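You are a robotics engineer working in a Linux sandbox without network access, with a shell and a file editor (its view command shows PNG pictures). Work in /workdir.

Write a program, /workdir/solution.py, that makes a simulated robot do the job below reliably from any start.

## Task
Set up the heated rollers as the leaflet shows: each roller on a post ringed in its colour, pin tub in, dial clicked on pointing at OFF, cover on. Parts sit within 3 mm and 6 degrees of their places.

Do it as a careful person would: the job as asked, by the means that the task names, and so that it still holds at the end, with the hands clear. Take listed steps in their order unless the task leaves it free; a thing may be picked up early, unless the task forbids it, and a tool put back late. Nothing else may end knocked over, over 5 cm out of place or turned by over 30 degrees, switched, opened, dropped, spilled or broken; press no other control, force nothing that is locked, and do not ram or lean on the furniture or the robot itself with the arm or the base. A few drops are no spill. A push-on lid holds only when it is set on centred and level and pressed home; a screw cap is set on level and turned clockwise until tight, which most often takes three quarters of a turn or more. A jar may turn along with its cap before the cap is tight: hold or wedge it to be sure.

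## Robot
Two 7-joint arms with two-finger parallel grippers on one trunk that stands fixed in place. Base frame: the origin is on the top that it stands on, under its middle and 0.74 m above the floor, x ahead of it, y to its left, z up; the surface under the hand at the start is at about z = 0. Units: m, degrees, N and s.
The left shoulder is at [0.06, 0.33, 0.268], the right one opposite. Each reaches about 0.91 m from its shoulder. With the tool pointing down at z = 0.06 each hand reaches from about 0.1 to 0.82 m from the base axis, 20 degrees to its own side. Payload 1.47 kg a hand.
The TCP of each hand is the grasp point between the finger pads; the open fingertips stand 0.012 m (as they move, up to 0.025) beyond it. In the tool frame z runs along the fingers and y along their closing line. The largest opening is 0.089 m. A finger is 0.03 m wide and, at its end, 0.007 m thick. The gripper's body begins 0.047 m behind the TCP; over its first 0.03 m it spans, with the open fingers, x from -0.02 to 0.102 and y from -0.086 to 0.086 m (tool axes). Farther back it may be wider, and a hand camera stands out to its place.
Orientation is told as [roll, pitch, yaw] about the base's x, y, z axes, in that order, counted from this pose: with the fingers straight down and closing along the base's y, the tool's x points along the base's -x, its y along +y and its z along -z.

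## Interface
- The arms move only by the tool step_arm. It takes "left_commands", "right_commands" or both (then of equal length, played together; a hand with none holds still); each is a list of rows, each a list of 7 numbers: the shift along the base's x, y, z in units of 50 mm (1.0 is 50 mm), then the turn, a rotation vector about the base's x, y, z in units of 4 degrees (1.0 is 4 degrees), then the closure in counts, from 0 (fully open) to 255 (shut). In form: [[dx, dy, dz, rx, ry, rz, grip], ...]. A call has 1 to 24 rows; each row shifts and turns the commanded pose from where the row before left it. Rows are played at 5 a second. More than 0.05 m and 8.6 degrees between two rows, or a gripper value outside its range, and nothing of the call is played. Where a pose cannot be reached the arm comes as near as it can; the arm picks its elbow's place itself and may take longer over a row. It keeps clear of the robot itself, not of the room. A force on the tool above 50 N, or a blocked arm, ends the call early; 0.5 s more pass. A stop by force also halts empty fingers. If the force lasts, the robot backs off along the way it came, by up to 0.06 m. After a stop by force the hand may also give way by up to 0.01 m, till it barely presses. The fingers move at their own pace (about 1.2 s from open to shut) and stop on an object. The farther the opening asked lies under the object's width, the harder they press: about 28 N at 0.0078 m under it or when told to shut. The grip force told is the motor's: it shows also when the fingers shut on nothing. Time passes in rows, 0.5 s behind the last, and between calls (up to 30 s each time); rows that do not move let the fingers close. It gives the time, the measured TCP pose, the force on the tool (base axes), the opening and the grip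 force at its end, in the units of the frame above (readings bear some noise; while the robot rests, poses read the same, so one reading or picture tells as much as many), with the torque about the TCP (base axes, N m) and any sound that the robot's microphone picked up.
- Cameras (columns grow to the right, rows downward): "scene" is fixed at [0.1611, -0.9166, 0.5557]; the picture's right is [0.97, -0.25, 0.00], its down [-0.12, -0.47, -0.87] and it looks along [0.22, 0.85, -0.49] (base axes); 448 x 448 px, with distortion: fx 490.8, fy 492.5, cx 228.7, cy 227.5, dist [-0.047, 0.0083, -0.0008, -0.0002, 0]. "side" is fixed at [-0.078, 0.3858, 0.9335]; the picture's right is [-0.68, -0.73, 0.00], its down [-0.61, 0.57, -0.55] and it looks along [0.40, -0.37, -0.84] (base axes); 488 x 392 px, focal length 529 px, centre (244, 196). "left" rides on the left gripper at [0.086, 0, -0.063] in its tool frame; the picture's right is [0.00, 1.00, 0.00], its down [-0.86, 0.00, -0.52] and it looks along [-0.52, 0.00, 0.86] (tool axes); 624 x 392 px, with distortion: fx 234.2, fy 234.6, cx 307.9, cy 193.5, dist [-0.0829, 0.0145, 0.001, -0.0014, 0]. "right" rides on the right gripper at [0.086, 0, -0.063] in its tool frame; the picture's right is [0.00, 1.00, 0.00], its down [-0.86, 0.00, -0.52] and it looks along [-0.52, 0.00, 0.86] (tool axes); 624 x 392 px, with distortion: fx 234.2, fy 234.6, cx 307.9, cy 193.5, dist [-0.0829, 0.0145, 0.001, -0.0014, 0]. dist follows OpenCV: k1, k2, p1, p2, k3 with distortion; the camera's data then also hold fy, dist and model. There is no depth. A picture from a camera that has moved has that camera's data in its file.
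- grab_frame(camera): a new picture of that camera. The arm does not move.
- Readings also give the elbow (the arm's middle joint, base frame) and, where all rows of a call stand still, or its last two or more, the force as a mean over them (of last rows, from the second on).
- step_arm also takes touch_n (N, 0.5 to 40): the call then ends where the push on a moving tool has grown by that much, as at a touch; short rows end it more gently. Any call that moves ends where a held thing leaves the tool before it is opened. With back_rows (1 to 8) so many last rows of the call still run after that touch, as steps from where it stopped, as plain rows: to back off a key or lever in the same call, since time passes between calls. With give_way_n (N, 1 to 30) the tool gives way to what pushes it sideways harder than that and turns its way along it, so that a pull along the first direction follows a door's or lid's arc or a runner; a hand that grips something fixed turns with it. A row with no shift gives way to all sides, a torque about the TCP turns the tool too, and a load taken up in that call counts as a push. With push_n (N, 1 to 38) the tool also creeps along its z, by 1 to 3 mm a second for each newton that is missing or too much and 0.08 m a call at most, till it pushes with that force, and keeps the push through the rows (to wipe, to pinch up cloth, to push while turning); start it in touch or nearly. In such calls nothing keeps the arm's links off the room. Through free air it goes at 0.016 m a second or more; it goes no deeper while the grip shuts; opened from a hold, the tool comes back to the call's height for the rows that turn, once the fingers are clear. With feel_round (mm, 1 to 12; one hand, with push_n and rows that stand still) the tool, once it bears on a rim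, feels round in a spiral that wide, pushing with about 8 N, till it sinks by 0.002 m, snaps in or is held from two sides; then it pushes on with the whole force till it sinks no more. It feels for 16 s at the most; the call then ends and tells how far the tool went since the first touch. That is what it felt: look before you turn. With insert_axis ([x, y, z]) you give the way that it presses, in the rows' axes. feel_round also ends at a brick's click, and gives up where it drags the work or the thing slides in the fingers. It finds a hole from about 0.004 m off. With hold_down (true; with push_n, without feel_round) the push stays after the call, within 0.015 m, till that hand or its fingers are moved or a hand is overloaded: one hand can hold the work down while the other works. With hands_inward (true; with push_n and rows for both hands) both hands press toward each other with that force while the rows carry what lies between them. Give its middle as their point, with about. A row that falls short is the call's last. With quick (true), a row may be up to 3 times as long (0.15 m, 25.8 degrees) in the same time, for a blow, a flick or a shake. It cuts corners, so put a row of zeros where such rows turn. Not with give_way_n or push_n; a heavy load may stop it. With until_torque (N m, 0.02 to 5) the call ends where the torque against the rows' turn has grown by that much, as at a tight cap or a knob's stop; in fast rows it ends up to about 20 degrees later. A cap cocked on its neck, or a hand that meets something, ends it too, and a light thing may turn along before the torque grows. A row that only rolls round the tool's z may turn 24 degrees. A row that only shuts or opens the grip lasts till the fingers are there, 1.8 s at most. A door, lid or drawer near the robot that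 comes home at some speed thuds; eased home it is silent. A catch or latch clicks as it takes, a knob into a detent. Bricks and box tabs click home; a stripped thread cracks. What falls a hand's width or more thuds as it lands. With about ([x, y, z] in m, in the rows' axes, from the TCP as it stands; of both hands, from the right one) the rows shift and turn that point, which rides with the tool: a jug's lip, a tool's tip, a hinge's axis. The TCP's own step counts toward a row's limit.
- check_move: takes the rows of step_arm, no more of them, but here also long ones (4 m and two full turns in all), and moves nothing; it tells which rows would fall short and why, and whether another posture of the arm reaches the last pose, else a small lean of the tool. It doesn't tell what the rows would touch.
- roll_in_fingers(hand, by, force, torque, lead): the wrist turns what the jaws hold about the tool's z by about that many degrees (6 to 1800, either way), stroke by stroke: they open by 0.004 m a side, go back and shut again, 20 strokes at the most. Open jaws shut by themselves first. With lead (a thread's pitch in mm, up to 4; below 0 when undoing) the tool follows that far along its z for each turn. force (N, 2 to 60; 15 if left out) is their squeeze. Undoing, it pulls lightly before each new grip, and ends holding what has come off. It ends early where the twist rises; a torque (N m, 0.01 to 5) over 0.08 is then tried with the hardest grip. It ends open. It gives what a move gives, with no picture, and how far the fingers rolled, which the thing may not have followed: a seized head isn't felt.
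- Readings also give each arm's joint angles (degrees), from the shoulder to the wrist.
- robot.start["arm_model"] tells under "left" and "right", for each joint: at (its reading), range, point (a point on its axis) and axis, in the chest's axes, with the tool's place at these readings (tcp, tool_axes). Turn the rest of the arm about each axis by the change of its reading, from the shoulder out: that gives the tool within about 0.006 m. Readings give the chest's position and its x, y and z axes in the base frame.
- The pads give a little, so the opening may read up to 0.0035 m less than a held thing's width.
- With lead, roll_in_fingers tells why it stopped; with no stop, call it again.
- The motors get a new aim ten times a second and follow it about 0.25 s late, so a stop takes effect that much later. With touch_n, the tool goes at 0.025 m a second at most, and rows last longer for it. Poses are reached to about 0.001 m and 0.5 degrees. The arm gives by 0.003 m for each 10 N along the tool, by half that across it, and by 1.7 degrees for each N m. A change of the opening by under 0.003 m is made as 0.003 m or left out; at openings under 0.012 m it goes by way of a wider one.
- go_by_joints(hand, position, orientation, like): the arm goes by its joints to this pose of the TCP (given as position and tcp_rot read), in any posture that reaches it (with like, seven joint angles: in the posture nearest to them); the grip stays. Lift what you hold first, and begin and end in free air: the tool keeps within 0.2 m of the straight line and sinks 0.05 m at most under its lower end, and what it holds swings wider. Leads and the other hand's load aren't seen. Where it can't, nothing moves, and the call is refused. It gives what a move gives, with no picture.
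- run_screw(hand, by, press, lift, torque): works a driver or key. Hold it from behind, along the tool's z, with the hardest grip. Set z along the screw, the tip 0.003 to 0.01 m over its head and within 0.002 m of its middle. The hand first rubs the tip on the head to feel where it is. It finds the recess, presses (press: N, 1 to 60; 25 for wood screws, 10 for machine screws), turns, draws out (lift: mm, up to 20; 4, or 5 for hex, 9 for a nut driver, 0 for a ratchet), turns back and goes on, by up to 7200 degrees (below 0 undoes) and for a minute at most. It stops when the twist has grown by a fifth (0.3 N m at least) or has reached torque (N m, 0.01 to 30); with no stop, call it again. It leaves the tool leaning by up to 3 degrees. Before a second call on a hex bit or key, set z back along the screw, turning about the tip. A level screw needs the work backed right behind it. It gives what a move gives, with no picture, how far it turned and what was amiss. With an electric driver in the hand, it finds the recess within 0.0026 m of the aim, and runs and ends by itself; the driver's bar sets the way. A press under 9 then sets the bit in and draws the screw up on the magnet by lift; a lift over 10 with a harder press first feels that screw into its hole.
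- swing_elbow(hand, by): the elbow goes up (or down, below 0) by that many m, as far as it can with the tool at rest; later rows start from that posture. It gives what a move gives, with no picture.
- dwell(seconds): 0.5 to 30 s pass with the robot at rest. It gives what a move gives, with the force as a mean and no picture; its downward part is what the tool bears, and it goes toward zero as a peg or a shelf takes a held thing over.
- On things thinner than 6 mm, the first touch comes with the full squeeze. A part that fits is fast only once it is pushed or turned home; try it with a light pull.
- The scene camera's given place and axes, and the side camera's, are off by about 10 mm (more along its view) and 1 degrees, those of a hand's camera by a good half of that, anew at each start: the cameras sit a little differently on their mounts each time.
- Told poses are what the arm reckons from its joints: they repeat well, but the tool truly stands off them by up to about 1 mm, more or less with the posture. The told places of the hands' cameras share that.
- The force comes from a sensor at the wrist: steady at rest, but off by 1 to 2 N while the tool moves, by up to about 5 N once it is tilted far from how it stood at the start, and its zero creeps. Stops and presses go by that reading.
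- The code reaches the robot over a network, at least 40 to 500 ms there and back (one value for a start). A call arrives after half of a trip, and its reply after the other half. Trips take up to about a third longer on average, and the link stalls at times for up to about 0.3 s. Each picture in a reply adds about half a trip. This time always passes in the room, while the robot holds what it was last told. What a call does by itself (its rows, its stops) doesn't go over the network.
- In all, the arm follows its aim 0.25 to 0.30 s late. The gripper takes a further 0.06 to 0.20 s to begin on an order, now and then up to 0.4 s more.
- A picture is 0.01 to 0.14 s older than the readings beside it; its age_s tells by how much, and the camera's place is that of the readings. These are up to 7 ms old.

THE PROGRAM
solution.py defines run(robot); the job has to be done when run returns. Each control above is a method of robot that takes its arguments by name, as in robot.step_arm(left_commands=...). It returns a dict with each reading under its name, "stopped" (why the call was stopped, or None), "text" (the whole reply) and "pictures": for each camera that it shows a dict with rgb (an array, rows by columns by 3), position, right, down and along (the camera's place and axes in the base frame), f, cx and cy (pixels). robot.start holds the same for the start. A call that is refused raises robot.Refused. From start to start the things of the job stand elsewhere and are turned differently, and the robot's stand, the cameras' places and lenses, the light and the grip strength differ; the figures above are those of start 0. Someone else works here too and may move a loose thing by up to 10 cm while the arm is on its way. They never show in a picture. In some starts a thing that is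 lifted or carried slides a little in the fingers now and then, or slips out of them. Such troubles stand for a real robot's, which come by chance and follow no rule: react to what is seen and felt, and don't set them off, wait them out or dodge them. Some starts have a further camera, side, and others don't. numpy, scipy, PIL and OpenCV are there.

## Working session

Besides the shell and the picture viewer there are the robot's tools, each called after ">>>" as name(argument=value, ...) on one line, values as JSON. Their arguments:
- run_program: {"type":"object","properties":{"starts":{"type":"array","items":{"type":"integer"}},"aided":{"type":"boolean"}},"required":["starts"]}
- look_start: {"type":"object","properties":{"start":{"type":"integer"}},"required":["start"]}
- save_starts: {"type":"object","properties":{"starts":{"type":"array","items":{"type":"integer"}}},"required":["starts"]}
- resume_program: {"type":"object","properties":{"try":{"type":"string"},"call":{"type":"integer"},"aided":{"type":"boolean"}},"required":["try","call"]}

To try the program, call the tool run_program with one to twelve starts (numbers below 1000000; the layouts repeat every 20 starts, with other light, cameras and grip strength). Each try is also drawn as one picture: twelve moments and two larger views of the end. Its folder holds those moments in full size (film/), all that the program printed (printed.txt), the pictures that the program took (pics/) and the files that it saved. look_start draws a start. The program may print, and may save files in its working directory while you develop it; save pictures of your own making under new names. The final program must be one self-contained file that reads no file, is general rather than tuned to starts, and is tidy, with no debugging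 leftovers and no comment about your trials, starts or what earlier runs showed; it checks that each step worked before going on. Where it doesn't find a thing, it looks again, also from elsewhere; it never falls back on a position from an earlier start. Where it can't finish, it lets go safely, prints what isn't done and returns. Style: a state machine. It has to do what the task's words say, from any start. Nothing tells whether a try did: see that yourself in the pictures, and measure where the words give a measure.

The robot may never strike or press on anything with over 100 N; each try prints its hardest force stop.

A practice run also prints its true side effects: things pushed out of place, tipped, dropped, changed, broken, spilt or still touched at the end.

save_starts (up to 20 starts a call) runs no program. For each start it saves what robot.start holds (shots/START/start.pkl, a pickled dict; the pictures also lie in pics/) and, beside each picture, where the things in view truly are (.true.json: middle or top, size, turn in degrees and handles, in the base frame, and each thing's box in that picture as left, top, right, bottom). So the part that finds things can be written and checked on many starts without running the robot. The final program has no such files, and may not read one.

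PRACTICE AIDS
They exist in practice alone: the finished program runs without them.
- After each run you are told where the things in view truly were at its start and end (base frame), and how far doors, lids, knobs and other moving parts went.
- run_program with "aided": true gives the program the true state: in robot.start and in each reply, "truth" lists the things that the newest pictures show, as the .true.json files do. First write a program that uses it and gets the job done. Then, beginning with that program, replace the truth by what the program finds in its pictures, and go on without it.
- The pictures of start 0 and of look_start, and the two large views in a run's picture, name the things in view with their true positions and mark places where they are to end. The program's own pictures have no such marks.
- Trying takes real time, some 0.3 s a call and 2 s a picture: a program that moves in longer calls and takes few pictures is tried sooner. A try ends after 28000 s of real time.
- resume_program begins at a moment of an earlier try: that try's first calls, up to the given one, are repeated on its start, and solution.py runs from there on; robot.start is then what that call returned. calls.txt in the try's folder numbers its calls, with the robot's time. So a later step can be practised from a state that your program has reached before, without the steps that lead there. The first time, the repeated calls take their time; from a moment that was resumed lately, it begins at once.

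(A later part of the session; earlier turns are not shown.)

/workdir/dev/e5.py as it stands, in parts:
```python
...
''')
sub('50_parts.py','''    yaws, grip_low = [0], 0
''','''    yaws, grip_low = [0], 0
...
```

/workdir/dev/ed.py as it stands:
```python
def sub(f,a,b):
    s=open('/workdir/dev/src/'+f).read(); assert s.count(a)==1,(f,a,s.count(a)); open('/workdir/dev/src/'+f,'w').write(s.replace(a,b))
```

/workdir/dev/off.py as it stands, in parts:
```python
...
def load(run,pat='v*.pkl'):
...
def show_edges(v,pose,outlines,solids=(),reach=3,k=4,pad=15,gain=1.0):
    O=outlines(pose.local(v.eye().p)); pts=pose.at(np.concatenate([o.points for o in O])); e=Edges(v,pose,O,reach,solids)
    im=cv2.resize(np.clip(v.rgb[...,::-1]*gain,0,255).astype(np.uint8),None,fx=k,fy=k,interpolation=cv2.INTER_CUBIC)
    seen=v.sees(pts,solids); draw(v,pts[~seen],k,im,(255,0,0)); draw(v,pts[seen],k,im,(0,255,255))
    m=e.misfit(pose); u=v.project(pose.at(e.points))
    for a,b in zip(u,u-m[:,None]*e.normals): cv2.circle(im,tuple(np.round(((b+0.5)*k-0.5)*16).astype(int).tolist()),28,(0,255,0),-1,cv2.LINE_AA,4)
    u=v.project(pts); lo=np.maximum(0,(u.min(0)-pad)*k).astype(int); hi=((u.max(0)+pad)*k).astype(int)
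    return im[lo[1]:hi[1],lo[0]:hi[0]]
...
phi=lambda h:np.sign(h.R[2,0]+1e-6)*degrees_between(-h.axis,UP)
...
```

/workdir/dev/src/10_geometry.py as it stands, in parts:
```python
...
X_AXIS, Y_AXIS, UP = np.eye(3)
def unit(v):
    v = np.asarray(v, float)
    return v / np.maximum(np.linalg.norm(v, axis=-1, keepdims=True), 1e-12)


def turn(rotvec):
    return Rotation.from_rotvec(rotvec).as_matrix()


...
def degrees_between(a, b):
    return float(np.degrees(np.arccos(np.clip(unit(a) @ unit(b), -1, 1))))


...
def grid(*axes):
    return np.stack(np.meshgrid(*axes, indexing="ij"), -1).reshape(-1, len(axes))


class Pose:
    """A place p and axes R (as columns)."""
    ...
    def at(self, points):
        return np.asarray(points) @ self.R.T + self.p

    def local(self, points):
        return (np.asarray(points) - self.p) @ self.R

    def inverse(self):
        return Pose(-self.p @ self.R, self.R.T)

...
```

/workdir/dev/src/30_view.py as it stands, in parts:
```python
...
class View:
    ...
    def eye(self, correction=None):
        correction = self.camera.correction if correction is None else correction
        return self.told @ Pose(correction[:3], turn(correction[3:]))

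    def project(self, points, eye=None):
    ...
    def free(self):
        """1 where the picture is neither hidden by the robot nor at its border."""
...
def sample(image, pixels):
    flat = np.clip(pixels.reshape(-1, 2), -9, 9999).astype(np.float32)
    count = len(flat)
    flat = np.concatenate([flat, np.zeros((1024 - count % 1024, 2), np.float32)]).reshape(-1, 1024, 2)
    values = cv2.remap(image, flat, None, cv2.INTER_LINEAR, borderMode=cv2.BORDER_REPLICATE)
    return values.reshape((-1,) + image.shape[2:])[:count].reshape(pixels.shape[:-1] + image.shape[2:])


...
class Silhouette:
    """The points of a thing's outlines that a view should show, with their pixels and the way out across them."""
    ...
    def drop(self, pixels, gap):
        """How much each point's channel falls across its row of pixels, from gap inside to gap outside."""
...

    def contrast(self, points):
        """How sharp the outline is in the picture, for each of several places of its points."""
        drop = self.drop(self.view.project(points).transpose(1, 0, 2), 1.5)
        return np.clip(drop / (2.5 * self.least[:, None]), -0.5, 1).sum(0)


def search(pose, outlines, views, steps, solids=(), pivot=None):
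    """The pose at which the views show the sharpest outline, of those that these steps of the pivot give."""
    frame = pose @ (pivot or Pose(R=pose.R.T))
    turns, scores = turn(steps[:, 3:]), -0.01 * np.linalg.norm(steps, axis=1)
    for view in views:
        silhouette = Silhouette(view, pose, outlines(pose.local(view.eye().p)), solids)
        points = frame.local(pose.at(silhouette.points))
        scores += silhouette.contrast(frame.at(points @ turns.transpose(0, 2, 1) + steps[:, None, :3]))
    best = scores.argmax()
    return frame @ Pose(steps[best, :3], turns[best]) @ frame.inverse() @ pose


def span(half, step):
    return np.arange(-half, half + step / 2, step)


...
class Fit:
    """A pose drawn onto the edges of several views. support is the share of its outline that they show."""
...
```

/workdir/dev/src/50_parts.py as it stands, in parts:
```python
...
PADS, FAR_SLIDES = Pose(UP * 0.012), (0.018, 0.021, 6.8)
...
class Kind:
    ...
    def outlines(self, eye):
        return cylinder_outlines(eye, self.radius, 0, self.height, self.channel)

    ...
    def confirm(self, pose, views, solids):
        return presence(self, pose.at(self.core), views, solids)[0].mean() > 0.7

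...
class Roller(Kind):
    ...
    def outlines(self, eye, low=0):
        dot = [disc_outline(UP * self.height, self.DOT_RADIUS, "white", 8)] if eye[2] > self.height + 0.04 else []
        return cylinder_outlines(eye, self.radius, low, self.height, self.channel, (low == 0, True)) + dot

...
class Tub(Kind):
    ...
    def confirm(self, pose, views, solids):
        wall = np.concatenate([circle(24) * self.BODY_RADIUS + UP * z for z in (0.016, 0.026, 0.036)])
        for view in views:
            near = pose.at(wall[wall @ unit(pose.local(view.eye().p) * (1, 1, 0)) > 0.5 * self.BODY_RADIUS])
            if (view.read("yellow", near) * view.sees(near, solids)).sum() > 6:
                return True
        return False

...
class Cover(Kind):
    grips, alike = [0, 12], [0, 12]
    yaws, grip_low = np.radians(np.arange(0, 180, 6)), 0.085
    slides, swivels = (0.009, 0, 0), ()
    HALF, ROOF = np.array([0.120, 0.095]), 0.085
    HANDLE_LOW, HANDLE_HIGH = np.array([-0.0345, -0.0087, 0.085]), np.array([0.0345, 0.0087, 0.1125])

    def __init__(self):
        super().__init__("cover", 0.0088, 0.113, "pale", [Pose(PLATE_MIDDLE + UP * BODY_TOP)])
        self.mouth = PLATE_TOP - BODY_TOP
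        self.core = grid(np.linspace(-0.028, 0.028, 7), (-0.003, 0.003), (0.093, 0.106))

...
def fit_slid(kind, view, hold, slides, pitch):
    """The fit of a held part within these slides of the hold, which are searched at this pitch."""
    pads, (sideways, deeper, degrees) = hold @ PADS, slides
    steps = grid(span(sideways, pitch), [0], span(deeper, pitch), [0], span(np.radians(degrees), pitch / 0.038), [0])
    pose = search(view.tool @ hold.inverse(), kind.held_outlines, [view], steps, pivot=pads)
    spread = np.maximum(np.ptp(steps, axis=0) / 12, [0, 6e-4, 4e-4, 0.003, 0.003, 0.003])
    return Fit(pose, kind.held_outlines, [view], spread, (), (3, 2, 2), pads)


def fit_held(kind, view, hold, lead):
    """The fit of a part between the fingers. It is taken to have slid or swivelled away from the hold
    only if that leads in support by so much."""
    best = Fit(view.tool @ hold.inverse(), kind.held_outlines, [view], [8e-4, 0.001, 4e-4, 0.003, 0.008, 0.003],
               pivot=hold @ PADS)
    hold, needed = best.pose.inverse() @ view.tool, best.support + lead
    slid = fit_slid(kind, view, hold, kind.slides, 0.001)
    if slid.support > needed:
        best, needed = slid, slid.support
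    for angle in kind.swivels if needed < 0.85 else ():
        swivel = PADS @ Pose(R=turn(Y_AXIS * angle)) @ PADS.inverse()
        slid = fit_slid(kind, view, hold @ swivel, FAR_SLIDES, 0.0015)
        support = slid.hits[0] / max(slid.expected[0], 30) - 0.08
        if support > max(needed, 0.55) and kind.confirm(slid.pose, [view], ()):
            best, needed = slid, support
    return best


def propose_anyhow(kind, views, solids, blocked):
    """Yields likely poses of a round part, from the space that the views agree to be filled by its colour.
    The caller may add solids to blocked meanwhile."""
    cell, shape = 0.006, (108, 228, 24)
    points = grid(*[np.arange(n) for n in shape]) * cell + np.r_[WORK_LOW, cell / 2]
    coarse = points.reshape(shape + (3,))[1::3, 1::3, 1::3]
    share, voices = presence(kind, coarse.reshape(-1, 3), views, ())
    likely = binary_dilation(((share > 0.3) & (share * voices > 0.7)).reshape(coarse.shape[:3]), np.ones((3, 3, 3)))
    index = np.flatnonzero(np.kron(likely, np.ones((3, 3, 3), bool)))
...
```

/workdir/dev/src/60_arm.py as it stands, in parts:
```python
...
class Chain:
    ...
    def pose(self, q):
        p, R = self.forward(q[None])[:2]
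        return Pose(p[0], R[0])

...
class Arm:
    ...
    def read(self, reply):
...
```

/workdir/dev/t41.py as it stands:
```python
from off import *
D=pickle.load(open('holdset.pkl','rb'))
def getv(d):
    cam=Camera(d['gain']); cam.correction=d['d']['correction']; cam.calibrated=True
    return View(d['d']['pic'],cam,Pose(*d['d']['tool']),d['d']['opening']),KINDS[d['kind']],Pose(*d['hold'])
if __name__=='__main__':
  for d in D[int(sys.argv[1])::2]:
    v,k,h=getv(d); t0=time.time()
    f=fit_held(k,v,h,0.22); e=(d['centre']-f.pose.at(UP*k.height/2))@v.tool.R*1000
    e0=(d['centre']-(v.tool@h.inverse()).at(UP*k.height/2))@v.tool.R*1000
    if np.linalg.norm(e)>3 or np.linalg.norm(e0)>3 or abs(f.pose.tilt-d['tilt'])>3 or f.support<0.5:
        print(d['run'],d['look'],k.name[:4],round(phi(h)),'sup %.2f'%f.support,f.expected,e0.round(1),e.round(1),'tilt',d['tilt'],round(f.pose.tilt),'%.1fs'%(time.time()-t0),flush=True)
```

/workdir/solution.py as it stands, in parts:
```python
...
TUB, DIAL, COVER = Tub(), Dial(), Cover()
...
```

```bash
cd /workdir/dev && cat > t42.py <<'E'
from t41 import *
mode=sys.argv[1]; rng=np.random.default_rng(1); R=[]
if mode=='cover':
    for slides in ((0.009,0,0),(0.006,0.012,0)):
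      COVER.slides=slides
      for dz in (0,0.004,0.008,0.012):
        E=[]
        for d in D:
            if d['kind']!=5 or not d['good']: continue
            v,k,h=getv(d); true=v.tool@h.inverse()
            f=fit_held(k,v,h@Pose((0,0,dz)),0.22); e=(true.p-f.pose.p)@v.tool.R*1000; E.append((round(e[0]),round(e[2]),round(float(f.support),1)))
        print(slides,dz,E)
else:
  for d in D[::3]:
    if d['kind']>3 or not d['good']: continue
    v,k,h=getv(d); true=v.tool@h.inverse()
    ang=rng.uniform(-70,70)*(rng.random()<0.6); s=np.array([rng.uniform(-0.01,0.01),0,rng.uniform(-0.005,0.018)])
    hh=h@PADS@Pose(s,turn(Y_AXIS*np.radians(ang)))@PADS.inverse()
    f=fit_held(k,v,hh,0.22); e=f.pose.p-true.p
    r=(np.hypot(*(e@true.R)[:2])*1000,abs(e@true.axis)*1000,degrees_between(f.pose.axis,true.axis)); R.append(r)
    if r[0]>4 or r[1]>5 or r[2]>5: print(d['run'],d['look'],k.name[:4],round(phi(h)),'ang',round(ang),s*1000,'sup %.2f'%f.support,f.expected,np.round(r,1))
  print(len(R),np.median(R,0))
E
export OMP_NUM_THREADS=1; (python t42.py cover > o1.txt & python t42.py r > o2.txt; wait); cat o1.txt o2.txt
```

```text
(0.009, 0, 0) 0 [(1, 0, 0.6), (1, 0, 0.6), (0, 0, 0.6), (0, 0, 0.5), (-1, 0, 0.6), (-1, 0, 0.6), (0, 0, 0.6), (1, 0, 0.5), (1, 0, 0.7), (0, 0, 0.6), (0, 0, 0.7), (1, 0, 0.7), (0, 0, 0.6), (0, 0, 0.6), (-1, 0, 0.6), (0, 0, 0.5), (0, 0, 0.6), (0, 0, 0.6)]
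(0.009, 0, 0) 0.004 [(1, 4, 0.5), (1, 4, 0.5), (0, 4, 0.6), (0, 4, 0.6), (-1, 4, 0.6), (-1, 4, 0.5), (0, 4, 0.6), (0, 4, 0.6), (0, 4, 0.6), (0, 4, 0.6), (-1, 4, 0.6), (0, 4, 0.5), (0, 4, 0.6), (0, 4, 0.6), (0, 4, 0.5), (0, 4, 0.5), (-1, 4, 0.6), (0, 4, 0.6)]
(0.009, 0, 0) 0.008 [(1, 8, 0.5), (0, 8, 0.5), (0, 8, 0.5), (0, 8, 0.5), (0, 8, 0.4), (0, 8, 0.7), (0, 8, 0.5), (0, 8, 0.5), (0, 8, 0.5), (0, 8, 0.5), (0, 8, 0.4), (0, 8, 0.5), (1, 9, 0.7), (2, 9, 0.6), (0, 8, 0.6), (-1, 8, 0.5), (0, 8, 0.5), (0, 8, 0.5)]
(0.009, 0, 0) 0.012 [(2, 13, 0.6), (2, 13, 0.6), (0, 12, 0.3), (1, 12, 0.4), (0, 12, 0.5), (0, 12, 0.4), (2, 13, 0.6), (1, 13, 0.5), (0, 12, 0.5), (-1, 12, 0.6), (0, 12, 0.7), (0, 12, 0.6), (-6, 12, 0.7), (0, 12, 0.4), (1, 12, 0.6), (0, 12, 0.4), (-1, 12, 0.5), (0, 12, 0.5)]
(0.006, 0.012, 0) 0 [(1, 0, 0.6), (1, 0, 0.6), (0, 0, 0.6), (0, 0, 0.5), (-1, 0, 0.6), (-1, 0, 0.6), (0, 0, 0.6), (1, 0, 0.5), (1, 0, 0.7), (0, 0, 0.6), (0, 0, 0.7), (1, 0, 0.7), (0, 0, 0.6), (0, 0, 0.6), (-1, 0, 0.6), (0, 0, 0.5), (0, 0, 0.6), (0, 0, 0.6)]
(0.006, 0.012, 0) 0.004 [(1, 4, 0.5), (1, 4, 0.5), (0, 4, 0.6), (0, 4, 0.6), (-1, 4, 0.6), (1, -2, 0.7), (0, 4, 0.6), (0, 4, 0.6), (0, 4, 0.6), (0, 4, 0.6), (-1, 4, 0.6), (2, -1, 0.8), (0, 4, 0.6), (0, 4, 0.6), (0, 4, 0.5), (0, 4, 0.5), (-1, 4, 0.6), (0, 4, 0.6)]
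(0.006, 0.012, 0) 0.008 [(1, 8, 0.5), (0, 8, 0.5), (1, -3, 0.7), (2, -2, 0.7), (0, -2, 0.7), (0, 8, 0.7), (0, 8, 0.5), (0, 8, 0.5), (0, 8, 0.5), (0, 8, 0.5), (1, 0, 0.7), (2, -1, 0.8), (1, 9, 0.7), (2, 9, 0.6), (0, 8, 0.6), (-1, 8, 0.5), (1, -2, 0.8), (2, -3, 0.7)]
(0.006, 0.012, 0) 0.012 [(2, 13, 0.6), (2, 13, 0.6), (1, -2, 0.6), (1, 12, 0.4), (0, 12, 0.5), (0, -1, 0.6), (2, 13, 0.6), (1, 13, 0.5), (1, 0, 0.7), (-1, 12, 0.6), (0, 12, 0.7), (0, 12, 0.6), (0, 12, 0.4), (0, 12, 0.4), (1, 12, 0.6), (0, 12, 0.4), (-1, 12, 0.5), (0, 12, 0.5)]
018_start10 20 pin  30 ang 0 [-7.1168  0.     16.8189] sup 0.39 [41] [ 2.1 18.3  0.3]
018_start15 21 pin  30 ang -26 [6.5541 0.     4.4116] sup 0.52 [50] [4.7 2.3 4.2]
020_start102 20 pink 0 ang 7 [5.0703 0.     7.3773] sup 0.22 [55] [10.1  8.   6.9]
020_start102 58 teal 45 ang 0 [ 2.2601  0.     16.0978] sup 1.00 [35] [11.8  2.4  9.5]
020_start105 34 purp 15 ang 48 [ 0.2178  0.     12.3197] sup 0.71 [55] [2.7 7.8 2.6]
020_start105 44 teal 15 ang 0 [ 3.6657  0.     13.1032] sup 0.85 [33] [42.1  5.5 34.4]
020_start105 56 teal 15 ang 0 [7.5307 0.     5.8539] sup 0.27 [49] [9.5 3.8 0.1]
020_start105 62 pink 60 ang -32 [ 2.9144  0.     11.5579] sup 0.78 [32] [18.8  3.5 14.2]
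020_start105 68 purp 60 ang 47 [-5.6956  0.      9.7046] sup 0.84 [37] [26.6  0.6 21.1]
020_start105 78 pin  15 ang 0 [-6.9895  0.      6.0909] sup 0.72 [50] [2.9 0.5 7.4]
020_start111 25 pink 15 ang 43 [ 0.8734  0.     -0.4852] sup 0.55 [60] [41.3 14.9 42.4]
020_start116 64 pin  30 ang -44 [-5.362   0.     14.3482] sup 0.14 [43] [15.3 19.4 43.7]
020_start118 50 teal 0 ang 35 [-5.8144  0.     15.8151] sup 0.24 [49] [20.1 20.2 35. ]
020_start118 89 pin  15 ang 0 [-9.4703  0.      5.2767] sup 0.81 [42] [ 3.7 10.8 14.2]
022_start202 29 purp 0 ang 9 [5.8331 0.     8.9181] sup 0.66 [56] [5.3 2.2 3.4]
022_start203 54 teal 15 ang 0 [ 8.775   0.     -4.4798] sup 0.67 [52] [7.4 6.3 0.2]
022_start203 72 pin  15 ang -34 [-4.2334  0.     -2.7525] sup 0.09 [45] [26.4  8.  33.6]
022_start209 25 pink 0 ang -31 [1.1482 0.     6.4767] sup 0.46 [63] [ 0.8  3.  11.3]
022_start209 37 purp 30 ang 47 [-2.2883  0.      7.8914] sup 0.88 [34] [25.4  6.2 19.5]
022_start211 36 purp 0 ang 34 [ 6.127   0.     14.1188] sup 0.71 [55] [5.3 1.8 2.8]
90 [1.3062 1.0734 0.9636]
```

```bash
cd /workdir/dev && cat > t43.py <<'E'
from t41 import *
rng=np.random.default_rng(int(sys.argv[1])); R=[]
for d in D[int(sys.argv[1])::2]:
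    if d['kind']>3 or not d['good']: continue
    v,k,h=getv(d); true=v.tool@h.inverse()
    for pert in (0,1,2):
        if d['kind']<3 and abs(phi(h))<10 and rng.random()<0.4: continue
        ang=[0,rng.uniform(-7,7),rng.uniform(-70,70)*(rng.random()<0.6)][pert]
        s=[np.zeros(3),np.array([rng.uniform(-0.003,0.003),0,rng.uniform(0.001,0.008)]),np.array([rng.uniform(-0.008,0.008),0,rng.uniform(0,0.018)])][pert]
        hold=h@PADS@Pose(s,turn(Y_AXIS*np.radians(ang)))@PADS.inverse()
        firm=Fit(v.tool @ hold.inverse(), k.held_outlines, [v], [8e-4, 0.001, 4e-4, 0.003, 0.008, 0.003],pivot=hold @ PADS)
        hold=firm.pose.inverse()@v.tool
        F=[firm,fit_slid(k,v,hold,k.slides,0.001)]+[fit_slid(k,v,hold@PADS@Pose(R=turn(Y_AXIS*a))@PADS.inverse(),FAR_SLIDES,0.0015) for a in k.swivels]
        rows=[]
        for f in F:
            e=f.pose.p-true.p
            rows.append((d['kind'],pert,f.hits[0],f.expected[0],k.confirm(f.pose,[v],()),np.hypot(*(e@true.R)[:2])*1000,abs(e@true.axis)*1000,degrees_between(f.pose.axis,true.axis)))
        R.append(rows)
np.save(f'/tmp/far{sys.argv[1]}.npy',np.array(R,float))
E
export OMP_NUM_THREADS=1; time (python t43.py 0 & python t43.py 1; wait)
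cat > t44.py <<'E'
import numpy as np
R=np.concatenate([np.load(f'/tmp/far{i}.npy') for i in (0,1)])
def rep(name,pick):
    s=''
    for ks in ((0,1,2),(3,)):
      for pert in (0,1,2):
        m=np.isin(R[:,0,0],ks)&(R[:,0,1]==pert); r=R[m][np.arange(m.sum()),pick[m]]
        s+=' | n%d %d/%d'%(len(r),((r[:,5]>2.5)|(r[:,7]>4)).sum(),((r[:,5]>5)|(r[:,6]>6)|(r[:,7]>7)).sum())
    print(name.ljust(30),s)
H,X,C=R[...,2],R[...,3],R[...,4]
S=H/np.maximum(X,12); far=H/np.maximum(X,30)-0.3; far[(C==0)|(far<0.33)]=-9; far[:,0]=S[:,0]; far[:,1]=S[:,1]-0.22
rep('support',far.argmax(1))
for a in (0.25,0.5,1):
  for l1 in (8,12,16,20):
    for l2 in (3,8):
        sc=(H-a*(X-H))/(1+a)*1.5; sc[:,1:]-=l1; sc[:,2:]-=l2; sc[:,2:][C[:,2:]==0]=-99
        rep(f'a{a} l1 {l1} l2 {l2}',sc.argmax(1))
rep('oracle',(R[...,5]+R[...,6]*0.5+R[...,7]*0.5).argmin(1))
E
python t44.py
```

```text
support                         | n178 2/1 | n172 31/18 | n171 50/41 | n24 0/0 | n24 11/8 | n24 18/15
a0.25 l1 8 l2 3                 | n178 7/5 | n172 24/14 | n171 47/34 | n24 2/2 | n24 12/9 | n24 19/14
a0.25 l1 8 l2 8                 | n178 6/4 | n172 24/15 | n171 49/35 | n24 2/2 | n24 12/9 | n24 19/14
a0.25 l1 12 l2 3                | n178 6/4 | n172 24/15 | n171 46/35 | n24 1/1 | n24 11/10 | n24 18/14
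a0.25 l1 12 l2 8                | n178 6/4 | n172 24/15 | n171 47/34 | n24 1/1 | n24 11/10 | n24 18/14
a0.25 l1 16 l2 3                | n178 5/4 | n172 26/15 | n171 46/34 | n24 0/0 | n24 11/8 | n24 18/16
a0.25 l1 16 l2 8                | n178 4/3 | n172 26/15 | n171 47/34 | n24 0/0 | n24 11/8 | n24 18/16
a0.25 l1 20 l2 3                | n178 4/3 | n172 31/16 | n171 46/35 | n24 0/0 | n24 11/10 | n24 18/16
a0.25 l1 20 l2 8                | n178 4/3 | n172 30/15 | n171 47/37 | n24 0/0 | n24 11/10 | n24 18/16
a0.5 l1 8 l2 3                  | n178 6/4 | n172 24/15 | n171 47/35 | n24 2/2 | n24 12/9 | n24 18/14
a0.5 l1 8 l2 8                  | n178 5/3 | n172 24/15 | n171 48/34 | n24 2/2 | n24 12/9 | n24 18/14
a0.5 l1 12 l2 3                 | n178 5/4 | n172 24/16 | n171 45/35 | n24 1/1 | n24 11/10 | n24 18/14
a0.5 l1 12 l2 8                 | n178 4/3 | n172 24/15 | n171 46/34 | n24 1/1 | n24 11/10 | n24 18/14
a0.5 l1 16 l2 3                 | n178 4/3 | n172 26/16 | n171 46/35 | n24 0/0 | n24 11/8 | n24 18/16
a0.5 l1 16 l2 8                 | n178 4/3 | n172 25/14 | n171 46/34 | n24 0/0 | n24 11/8 | n24 18/16
a0.5 l1 20 l2 3                 | n178 4/3 | n172 30/16 | n171 46/36 | n24 0/0 | n24 10/9 | n24 18/16
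a0.5 l1 20 l2 8                 | n178 4/3 | n172 30/15 | n171 46/36 | n24 0/0 | n24 10/9 | n24 18/16
a1 l1 8 l2 3                    | n178 5/3 | n172 25/16 | n171 47/34 | n24 2/2 | n24 12/10 | n24 18/14
a1 l1 8 l2 8                    | n178 5/3 | n172 23/14 | n171 47/34 | n24 2/2 | n24 12/10 | n24 18/14
a1 l1 12 l2 3                   | n178 4/3 | n172 24/15 | n171 45/35 | n24 1/1 | n24 11/10 | n24 18/14
a1 l1 12 l2 8                   | n178 4/3 | n172 24/14 | n171 46/34 | n24 1/1 | n24 11/10 | n24 18/14
a1 l1 16 l2 3                   | n178 4/3 | n172 25/15 | n171 46/36 | n24 0/0 | n24 11/8 | n24 18/16
a1 l1 16 l2 8                   | n178 4/3 | n172 25/15 | n171 46/35 | n24 0/0 | n24 11/8 | n24 18/16
a1 l1 20 l2 3                   | n178 4/3 | n172 30/16 | n171 46/36 | n24 0/0 | n24 10/8 | n24 17/16
a1 l1 20 l2 8                   | n178 3/2 | n172 30/16 | n171 46/36 | n24 0/0 | n24 10/8 | n24 17/16
oracle                          | n178 1/0 | n172 18/7 | n171 35/24 | n24 0/0 | n24 5/3 | n24 11/5
real	5m11.380s
user	9m3.723s
sys	0m54.578s
```

```bash
cd /workdir/dev && cat > t45.py <<'E'
from t41 import *
def search2(pose,outlines,view,steps,pivot,gap,mask):
    frame=pose@pivot; turns=turn(steps[:,3:])
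    if mask:
        real=view.sees; view.sees=lambda p,s=():np.ones(len(p),bool)
    S=Silhouette(view,pose,outlines(pose.local(view.eye().p)))
    if mask: del view.sees
    pts=frame.at(frame.local(pose.at(S.points))@turns.transpose(0,2,1)+steps[:,None,:3])
    px=view.project(pts).transpose(1,0,2)
    c=np.clip(S.drop(px,gap)/(2.5*S.least[:,None]),-0.5,1)
    if mask:
        fr=np.minimum(sample(view.free(),px+gap*S.normals[:,None]),sample(view.free(),px-gap*S.normals[:,None]))
        c=(c-mask[0])*fr
    b=(c.sum(0)-0.01*np.linalg.norm(steps,axis=1)).argmax()
    return frame@Pose(steps[b,:3],turns[b])@frame.inverse()@pose
def slid2(k,v,hold,slides,pitch,gap,mask,again):
    pads,(a,b,c)=hold@PADS,slides
    steps=grid(span(a,pitch),[0],span(b,pitch),[0],span(np.radians(c),pitch/0.038),[0])
    pose=search2(v.tool@hold.inverse(),k.held_outlines,v,steps,pads,gap,mask)
    if again:
        pads=pose.inverse()@v.tool@PADS
        pose=search2(pose,k.held_outlines,v,grid(span(0.003,0.0005),[0],span(0.003,0.0005),[0],np.radians(span(4,1)),[0]),pads,1.5,mask)
    spread=np.maximum(np.ptp(steps,axis=0)/12,[0,6e-4,4e-4,0.003,0.003,0.003])
    return Fit(pose,k.held_outlines,[v],spread,(),(3,2,2),pads)
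VAR=[(1.5,None,0),(3,None,0),(1.5,(0.0,),0),(3,(0.0,),0),(3,(0.3,),0),(3,(0.3,),1),(2.2,(0.3,),1),(2.2,(0.5,),1)]
if __name__=='__main__':
    rng=np.random.default_rng(0); R=[]
    for d in D[int(sys.argv[1])::4]:
        if d['kind']>3 or not d['good']: continue
        v,k,h=getv(d); true=v.tool@h.inverse()
        s=np.array([rng.uniform(-0.008,0.008),0,rng.uniform(0,0.018)])
        hold=h@PADS@Pose(s,turn(Y_AXIS*np.radians(rng.uniform(-7,7))))@PADS.inverse()
        row=[]
        for var in VAR:
            f=slid2(k,v,hold,FAR_SLIDES,0.0015,*var); e=f.pose.p-true.p
            row.append((d['kind'],np.hypot(*(e@true.R)[:2])*1000,abs(e@true.axis)*1000,degrees_between(f.pose.axis,true.axis),d['look'],phi(h)))
        R.append(row)
    R=np.array(R)
    for i,var in enumerate(VAR):
        r=R[:,i]; bad=(r[:,1]>5)|(r[:,2]>6)|(r[:,3]>7); so=(r[:,1]>2.5)|(r[:,3]>4)
        print(var,'roller',(r[:,0]<3).sum(),so[r[:,0]<3].sum(),bad[r[:,0]<3].sum(),'tub',(r[:,0]==3).sum(),so[r[:,0]==3].sum(),bad[r[:,0]==3].sum(),[(int(x[4]),round(x[5])) for x in r[bad]][:9])
E
export OMP_NUM_THREADS=1; time (python t45.py 0 > o1.txt & python t45.py 1 > o2.txt; wait); cat o1.txt o2.txt
```

```text
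(1.5, None, 0) roller 63 12 6 tub 9 5 3 [(20, 30), (20, 0), (49, 0), (60, 60), (73, 15), (60, -75), (36, 0), (60, 60), (73, 0)]
(3, None, 0) roller 63 9 5 tub 9 4 0 [(63, 60), (33, -30), (58, -75), (60, 60), (60, 60)]
(1.5, (0.0,), 0) roller 63 13 9 tub 9 5 5 [(20, 30), (77, 15), (33, -30), (32, 0), (85, 0), (56, -30), (45, 0), (60, 60), (73, 15)]
(3, (0.0,), 0) roller 63 14 6 tub 9 6 5 [(20, 30), (63, 60), (77, 15), (58, -75), (60, 60), (73, 15), (79, 15), (36, 30), (44, 0)]
(3, (0.3,), 0) roller 63 12 5 tub 9 4 2 [(63, 60), (77, 15), (58, -75), (60, 60), (79, 15), (36, 30), (60, 60)]
(3, (0.3,), 1) roller 63 11 9 tub 9 3 4 [(20, 30), (20, 30), (39, 75), (63, 60), (77, 15), (58, -75), (32, 0), (60, 60), (79, 15)]
(2.2, (0.3,), 1) roller 63 13 10 tub 9 3 3 [(20, 30), (39, 75), (63, 60), (77, 15), (58, -75), (32, 0), (56, -30), (60, 60), (79, 15)]
(2.2, (0.5,), 1) roller 63 14 10 tub 9 3 3 [(20, 30), (39, 75), (63, 60), (77, 15), (58, -75), (32, 0), (56, -30), (60, 60), (79, 15)]
(1.5, None, 0) roller 62 14 3 tub 7 3 2 [(21, 30), (21, 30), (33, 0), (54, 15), (61, -75)]
(3, None, 0) roller 62 7 2 tub 7 2 1 [(78, 15), (34, -30), (59, -75)]
(1.5, (0.0,), 0) roller 62 13 4 tub 7 3 4 [(21, 30), (21, 30), (40, 75), (78, 15), (66, 30), (33, 0), (54, 15), (61, -75)]
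(3, (0.0,), 0) roller 62 8 5 tub 7 3 2 [(21, 30), (40, 75), (78, 15), (59, -75), (49, 15), (54, 15), (63, -75)]
(3, (0.3,), 0) roller 62 7 3 tub 7 4 2 [(21, 30), (78, 15), (59, -75), (54, 15), (63, -75)]
(3, (0.3,), 1) roller 62 14 6 tub 7 4 4 [(21, 30), (21, 30), (40, 75), (78, 15), (59, -75), (65, 30), (54, 15), (63, -60), (61, -75)]
(2.2, (0.3,), 1) roller 62 14 7 tub 7 2 3 [(21, 30), (40, 75), (78, 15), (66, 30), (59, -75), (25, 0), (54, 15), (63, -60), (37, 30)]
(2.2, (0.5,), 1) roller 62 13 7 tub 7 2 2 [(21, 30), (40, 75), (78, 15), (25, 0), (33, 0), (54, 15), (63, -60), (37, 30), (61, -75)]
real	1m6.728s
user	2m1.051s
sys	0m8.880s
```

```bash
cd /workdir/dev && python - <<'E'
from ed import sub
sub('30_view.py','''    def contrast(self, points):
        """How sharp the outline is in the picture, for each of several places of its points."""
        drop = self.drop(self.view.project(points).transpose(1, 0, 2), 1.5)
''','''    def contrast(self, points, gap):
        """How sharp the outline is in the picture, for each of several places of its points."""
        drop = self.drop(self.view.project(points).transpose(1, 0, 2), gap)
''')
sub('30_view.py','def search(pose, outlines, views, steps, solids=(), pivot=None):','def search(pose, outlines, views, steps, solids=(), pivot=None, gap=1.5):')
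sub('30_view.py','+ steps[:, None, :3]))','+ steps[:, None, :3]), gap)')
sub('50_parts.py','[view], steps, pivot=pads)','[view], steps, pivot=pads, gap=2000 * pitch)')
E
export OMP_NUM_THREADS=1; time (python t43.py 0 & python t43.py 1; wait); cat >> t44.py <<'E'
for l1 in (0.1,0.16,0.22):
  for l2 in (0.04,0.08):
    for m in (30,45):
      sc=H/np.maximum(X,m); sc[:,0]=S[:,0]; sc[:,1:]-=l1; sc[:,2:]-=l2; sc[:,2:][(C[:,2:]==0)|(sc[:,2:]+l1<0.55)]=-9
      rep(f'sup l1 {l1} l2 {l2} m {m}',sc.argmax(1))
E
python t44.py | grep "^sup\|oracle\|a0.5"
```

```text
support                         | n178 2/1 | n172 30/15 | n171 44/33 | n24 0/0 | n24 11/7 | n24 17/17
a0.5 l1 8 l2 3                  | n178 6/4 | n172 27/16 | n171 41/27 | n24 2/1 | n24 12/6 | n24 17/16
a0.5 l1 8 l2 8                  | n178 5/3 | n172 30/15 | n171 45/29 | n24 2/1 | n24 13/6 | n24 17/16
a0.5 l1 12 l2 3                 | n178 4/3 | n172 25/15 | n171 39/28 | n24 0/0 | n24 11/7 | n24 17/16
a0.5 l1 12 l2 8                 | n178 3/2 | n172 27/14 | n171 43/30 | n24 0/0 | n24 12/7 | n24 17/16
a0.5 l1 16 l2 3                 | n178 3/2 | n172 28/16 | n171 39/28 | n24 0/0 | n24 11/7 | n24 17/18
a0.5 l1 16 l2 8                 | n178 2/1 | n172 29/15 | n171 44/30 | n24 0/0 | n24 12/7 | n24 17/18
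a0.5 l1 20 l2 3                 | n178 2/1 | n172 33/17 | n171 40/29 | n24 0/0 | n24 11/8 | n24 17/18
a0.5 l1 20 l2 8                 | n178 2/1 | n172 34/16 | n171 44/31 | n24 0/0 | n24 12/8 | n24 17/18
oracle                          | n178 1/0 | n172 21/7 | n171 30/19 | n24 0/0 | n24 6/1 | n24 10/7
sup l1 0.1 l2 0.04 m 30         | n178 6/5 | n172 27/17 | n171 41/30 | n24 2/1 | n24 13/6 | n24 17/16
sup l1 0.1 l2 0.04 m 45         | n178 3/1 | n172 27/15 | n171 40/29 | n24 2/1 | n24 13/6 | n24 17/16
sup l1 0.1 l2 0.08 m 30         | n178 5/3 | n172 28/16 | n171 44/31 | n24 2/1 | n24 14/6 | n24 17/16
sup l1 0.1 l2 0.08 m 45         | n178 3/1 | n172 29/14 | n171 44/31 | n24 2/1 | n24 14/6 | n24 17/16
sup l1 0.16 l2 0.04 m 30        | n178 4/3 | n172 28/17 | n171 40/30 | n24 1/0 | n24 11/7 | n24 17/16
sup l1 0.16 l2 0.04 m 45        | n178 2/1 | n172 28/16 | n171 39/30 | n24 1/0 | n24 11/7 | n24 17/16
sup l1 0.16 l2 0.08 m 30        | n178 3/2 | n172 27/15 | n171 43/32 | n24 1/0 | n24 12/7 | n24 17/16
sup l1 0.16 l2 0.08 m 45        | n178 2/1 | n172 28/14 | n171 43/32 | n24 1/0 | n24 12/7 | n24 17/16
sup l1 0.22 l2 0.04 m 30        | n178 3/2 | n172 32/18 | n171 42/32 | n24 0/0 | n24 10/7 | n24 17/17
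sup l1 0.22 l2 0.04 m 45        | n178 2/1 | n172 33/17 | n171 41/32 | n24 0/0 | n24 11/7 | n24 17/17
sup l1 0.22 l2 0.08 m 30        | n178 2/1 | n172 30/15 | n171 44/33 | n24 0/0 | n24 11/7 | n24 17/17
sup l1 0.22 l2 0.08 m 45        | n178 2/1 | n172 32/15 | n171 44/33 | n24 0/0 | n24 12/7 | n24 17/17
real	4m58.385s
user	8m42.984s
sys	0m53.809s
```

```bash
cd /workdir/dev && cat > t46.py <<'E'
from t41 import *
rng=np.random.default_rng(5); ims=[]; n=0
for d in D[int(sys.argv[1])::2]:
    if d['kind']>2 or not d['good']: continue
    v,k,h=getv(d); true=v.tool@h.inverse()
    g=unit((-UP)@v.tool.R*(1,0,1)); g=turn(Y_AXIS*rng.normal()*0.4)@g
    s=g*rng.uniform(0.002,0.009); ang=rng.uniform(-7,7)
    hold=h@PADS@Pose(s,turn(Y_AXIS*np.radians(ang)))@PADS.inverse()
    f=fit_held(k,v,hold,0.22); e=f.pose.p-true.p; n+=1
    r=(np.hypot(*(e@true.R)[:2])*1000,abs(e@true.axis)*1000,degrees_between(f.pose.axis,true.axis))
    if r[0]>5 or r[2]>7:
        t=Fit(true,k.held_outlines,[v],[8e-4, 0.001, 4e-4, 0.003, 0.008, 0.003],pivot=h@PADS)
        print(d['run'],d['look'],k.name[:4],round(phi(h)),'s',(s*1000).round(1),round(ang),'got',f.hits,f.expected,'true',t.hits,t.expected,np.round(r,1),'firm' if np.linalg.norm(f.pose.p-(v.tool@hold.inverse()).p)<0.0025 else '')
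        for pose in (f.pose,t.pose):
            im=show_edges(v,pose,k.held_outlines,pad=14,reach=2); s=min(300/im.shape[1],300/im.shape[0]); im=cv2.resize(im,None,fx=s,fy=s,interpolation=cv2.INTER_AREA)
            o=np.zeros((300,300,3),np.uint8); o[:im.shape[0],:im.shape[1]]=im[:300,:300]; ims.append(o)
print(n)
while len(ims)%6: ims.append(ims[0]*0)
cv2.imwrite(f'/workdir/view/h{sys.argv[1]}.png',np.vstack([np.hstack(ims[i:i+6]) for i in range(0,len(ims),6)]))
E
export OMP_NUM_THREADS=1; (python t46.py 0 > o1.txt & python t46.py 1 > o2.txt; wait); cat o1.txt o2.txt
```

```text
020_start102 58 teal 45 s [-6.3  0.   5.1] -7 got [31] [33] true [23] [33] [9.  2.6 7.2] 
020_start105 63 pink 60 s [-3.4  0.   4. ] -4 got [28] [32] true [48] [57] [16.   4.8 11.6] 
020_start116 20 pink 30 s [-3.5  0.   5.9] 3 got [28] [33] true [54] [63] [14.1  5.6 10. ] 
022_start209 36 purp 30 s [-0.1  0.   2. ] -6 got [33] [58] true [57] [62] [7.8 2.6 6. ] 
022_start211 57 purp -120 s [0.2 0.  8.9] -3 got [24] [33] true [31] [33] [ 6.1  7.1 13.9] 
122
020_start102 59 teal 45 s [-6.3  0.   5.1] -7 got [31] [33] true [22] [33] [9.2 1.  7.6] 
020_start105 30 purp 15 s [-2.7  0.   3.2] -5 got [33] [56] true [45] [59] [7.4 4.  5. ] firm
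020_start105 62 pink 60 s [-5.3  0.   4.9] 2 got [29] [32] true [45] [58] [14.4  5.3 10.1] 
020_start105 66 purp 90 s [1.7 0.  4.9] -4 got [24] [27] true [47] [54] [47.1 33.8 70.6] 
020_start111 41 purp 0 s [0.7 0.  1.9] -4 got [35] [57] true [48] [59] [5.5 1.2 3.6] firm
022_start209 37 purp 30 s [-0.1  0.   2. ] -6 got [36] [58] true [56] [62] [7.9 2.4 5.9] 
121
```

View /workdir/view/h0.png

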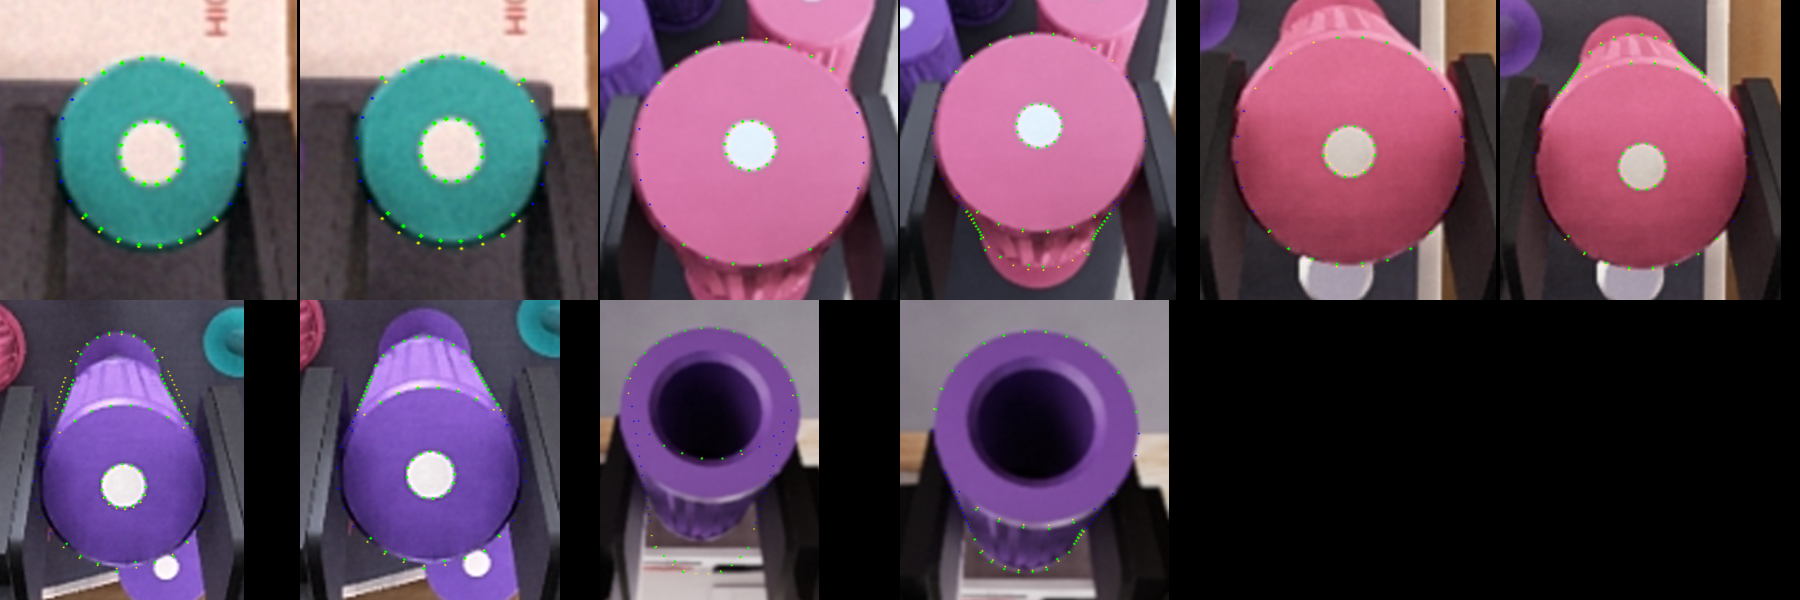

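```bash
cd /workdir/dev && python - <<'E'
from ed import sub
s=open('src/50_parts.py').read()
a=s.index('def fit_held('); b=s.index('def propose_anyhow(')
s=s[:a]+'''def fit_held(kind, view, hold, lead):
    """The fit of a part between the fingers. It is taken to have slid or swivelled away from the hold
    only if that leads in support by so much."""
    best = firm = Fit(view.tool @ hold.inverse(), kind.held_outlines, [view], [8e-4, 0.001, 4e-4, 0.003, 0.008, 0.003],
                      pivot=hold @ PADS)
    hold, needed = firm.pose.inverse() @ view.tool, firm.support + lead
    slid = fit_slid(kind, view, hold, kind.slides, 0.001)
    support = slid.hits[0] / max(slid.expected[0], firm.expected[0], 12)
    if support > needed:
        best, needed = slid, support
    for angle in kind.swivels if needed < 0.85 else ():
        slid = fit_slid(kind, view, hold @ PADS @ Pose(R=turn(Y_AXIS * angle)) @ PADS.inverse(), FAR_SLIDES, 0.0015)
        support = slid.hits[0] / max(slid.expected[0], firm.expected[0], 33) - 0.05
        if support > max(needed, 0.55) and kind.confirm(slid.pose, [view], ()):
            best, needed = slid, support
    return best


'''+s[b:]
s=s.replace('slides, swivels = (0.009, 0, 0), ()','slides, swivels = (0.006, 0.012, 0), ()')
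open('src/50_parts.py','w').write(s)
E
export OMP_NUM_THREADS=1; (python t46.py 0 > o1.txt & python t46.py 1 > o2.txt; wait); cat o1.txt o2.txt;  (python t41.py 0 > o1.txt & python t41.py 1 > o2.txt; wait); sort o1.txt o2.txt; sed -i 's/f.support<0.5/f.support<0.6/' t41.py
```

```text
020_start102 58 teal 45 s [-6.3  0.   5.1] -7 got [31] [33] true [23] [33] [9.  2.6 7.2] 
022_start209 36 purp 30 s [-0.1  0.   2. ] -6 got [33] [58] true [57] [62] [7.8 2.6 6. ] 
022_start211 57 purp -120 s [0.2 0.  8.9] -3 got [24] [33] true [31] [33] [ 6.1  7.1 13.9] 
122
020_start102 59 teal 45 s [-6.3  0.   5.1] -7 got [31] [33] true [22] [33] [9.2 1.  7.6] 
020_start105 30 purp 15 s [-2.7  0.   3.2] -5 got [33] [56] true [45] [59] [7.4 4.  5. ] firm
020_start111 41 purp 0 s [0.7 0.  1.9] -4 got [35] [57] true [48] [59] [5.5 1.2 3.6] firm
022_start209 37 purp 30 s [-0.1  0.   2. ] -6 got [36] [58] true [56] [62] [7.9 2.4 5.9] 
121
020_start105 82 dial 15 sup 0.95 [22] [-1.  -0.5 -1. ] [ 0.2 -0.4 -0.6] tilt 6 0 0.0s
020_start105 83 dial 15 sup 0.95 [22] [-1.5  0.2 -1. ] [ 0.  -0.  -0.5] tilt 6 0 0.0s
020_start107 20 pink 15 sup 0.95 [62] [-1.4  0.4  3.1] [ 0.   0.6 -0.9] tilt 1 0 0.2s
020_start107 21 pink 15 sup 0.92 [62] [-1.4  0.1  4.1] [-0.   0.3  0. ] tilt 0 0 0.2s
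020_start118 50 teal 0 sup 0.77 [57] [ 1.8 -0.7 -1.3] [ 2.2 -2.4 -1. ] tilt 1 0 0.2s
022_start202 115 cove 0 sup 0.68 [28] [ 1.9  0.2 -1.6] [ 2.5  0.9 -1.6] tilt 0 0 0.0s
022_start202 116 cove 0 sup 0.61 [28] [ 2.2  0.6 -1.5] [ 2.6  1.3 -1.5] tilt 0 0 0.0s
022_start202 43 teal 0 sup 0.79 [58] [ 1.5 -0.3 -1.8] [ 3.2  0.2 -1.2] tilt 1 2 0.2s
022_start203 50 teal 0 sup 0.89 [57] [ 3.2 -0.4  0.8] [ 1.7 -0.1  0.3] tilt 1 0 0.2s
022_start203 60 pink 60 sup 0.88 [60] [-0.4  0.5 -0.8] [ 0.5 -0.3  3. ] tilt 1 1 0.2s
022_start203 87 cove 0 sup 0.73 [26] [ 2.   0.2 -1.6] [ 2.8  0.9 -1.7] tilt 0 0 0.0s
022_start208 24 pink 0 sup 0.84 [64] [2.4 0.2 8. ] [ 1.7 -0.5 -0.9] tilt 0 1 1.1s
022_start208 25 pink 0 sup 0.86 [64] [1.4 0.1 8.3] [ 1.3 -0.7 -0.8] tilt 1 0 0.2s
022_start208 32 purp 0 sup 0.85 [66] [-0.1  0.8 17.1] [ 1.5  1.4 -0.9] tilt 2 1 1.1s
022_start208 33 purp 0 sup 0.81 [67] [-0.5 -0.1 17.3] [ 0.6  0.6 -0.9] tilt 4 5 1.0s
022_start208 79 purp -45 sup 0.76 [67] [-27.9   1.   14.3] [ 0.6  1.1 -0.1] tilt 51 50 0.9s
022_start208 80 purp -45 sup 0.72 [67] [-27.8   0.9  14.1] [0.4 0.4 0.3] tilt 55 55 1.0s
```

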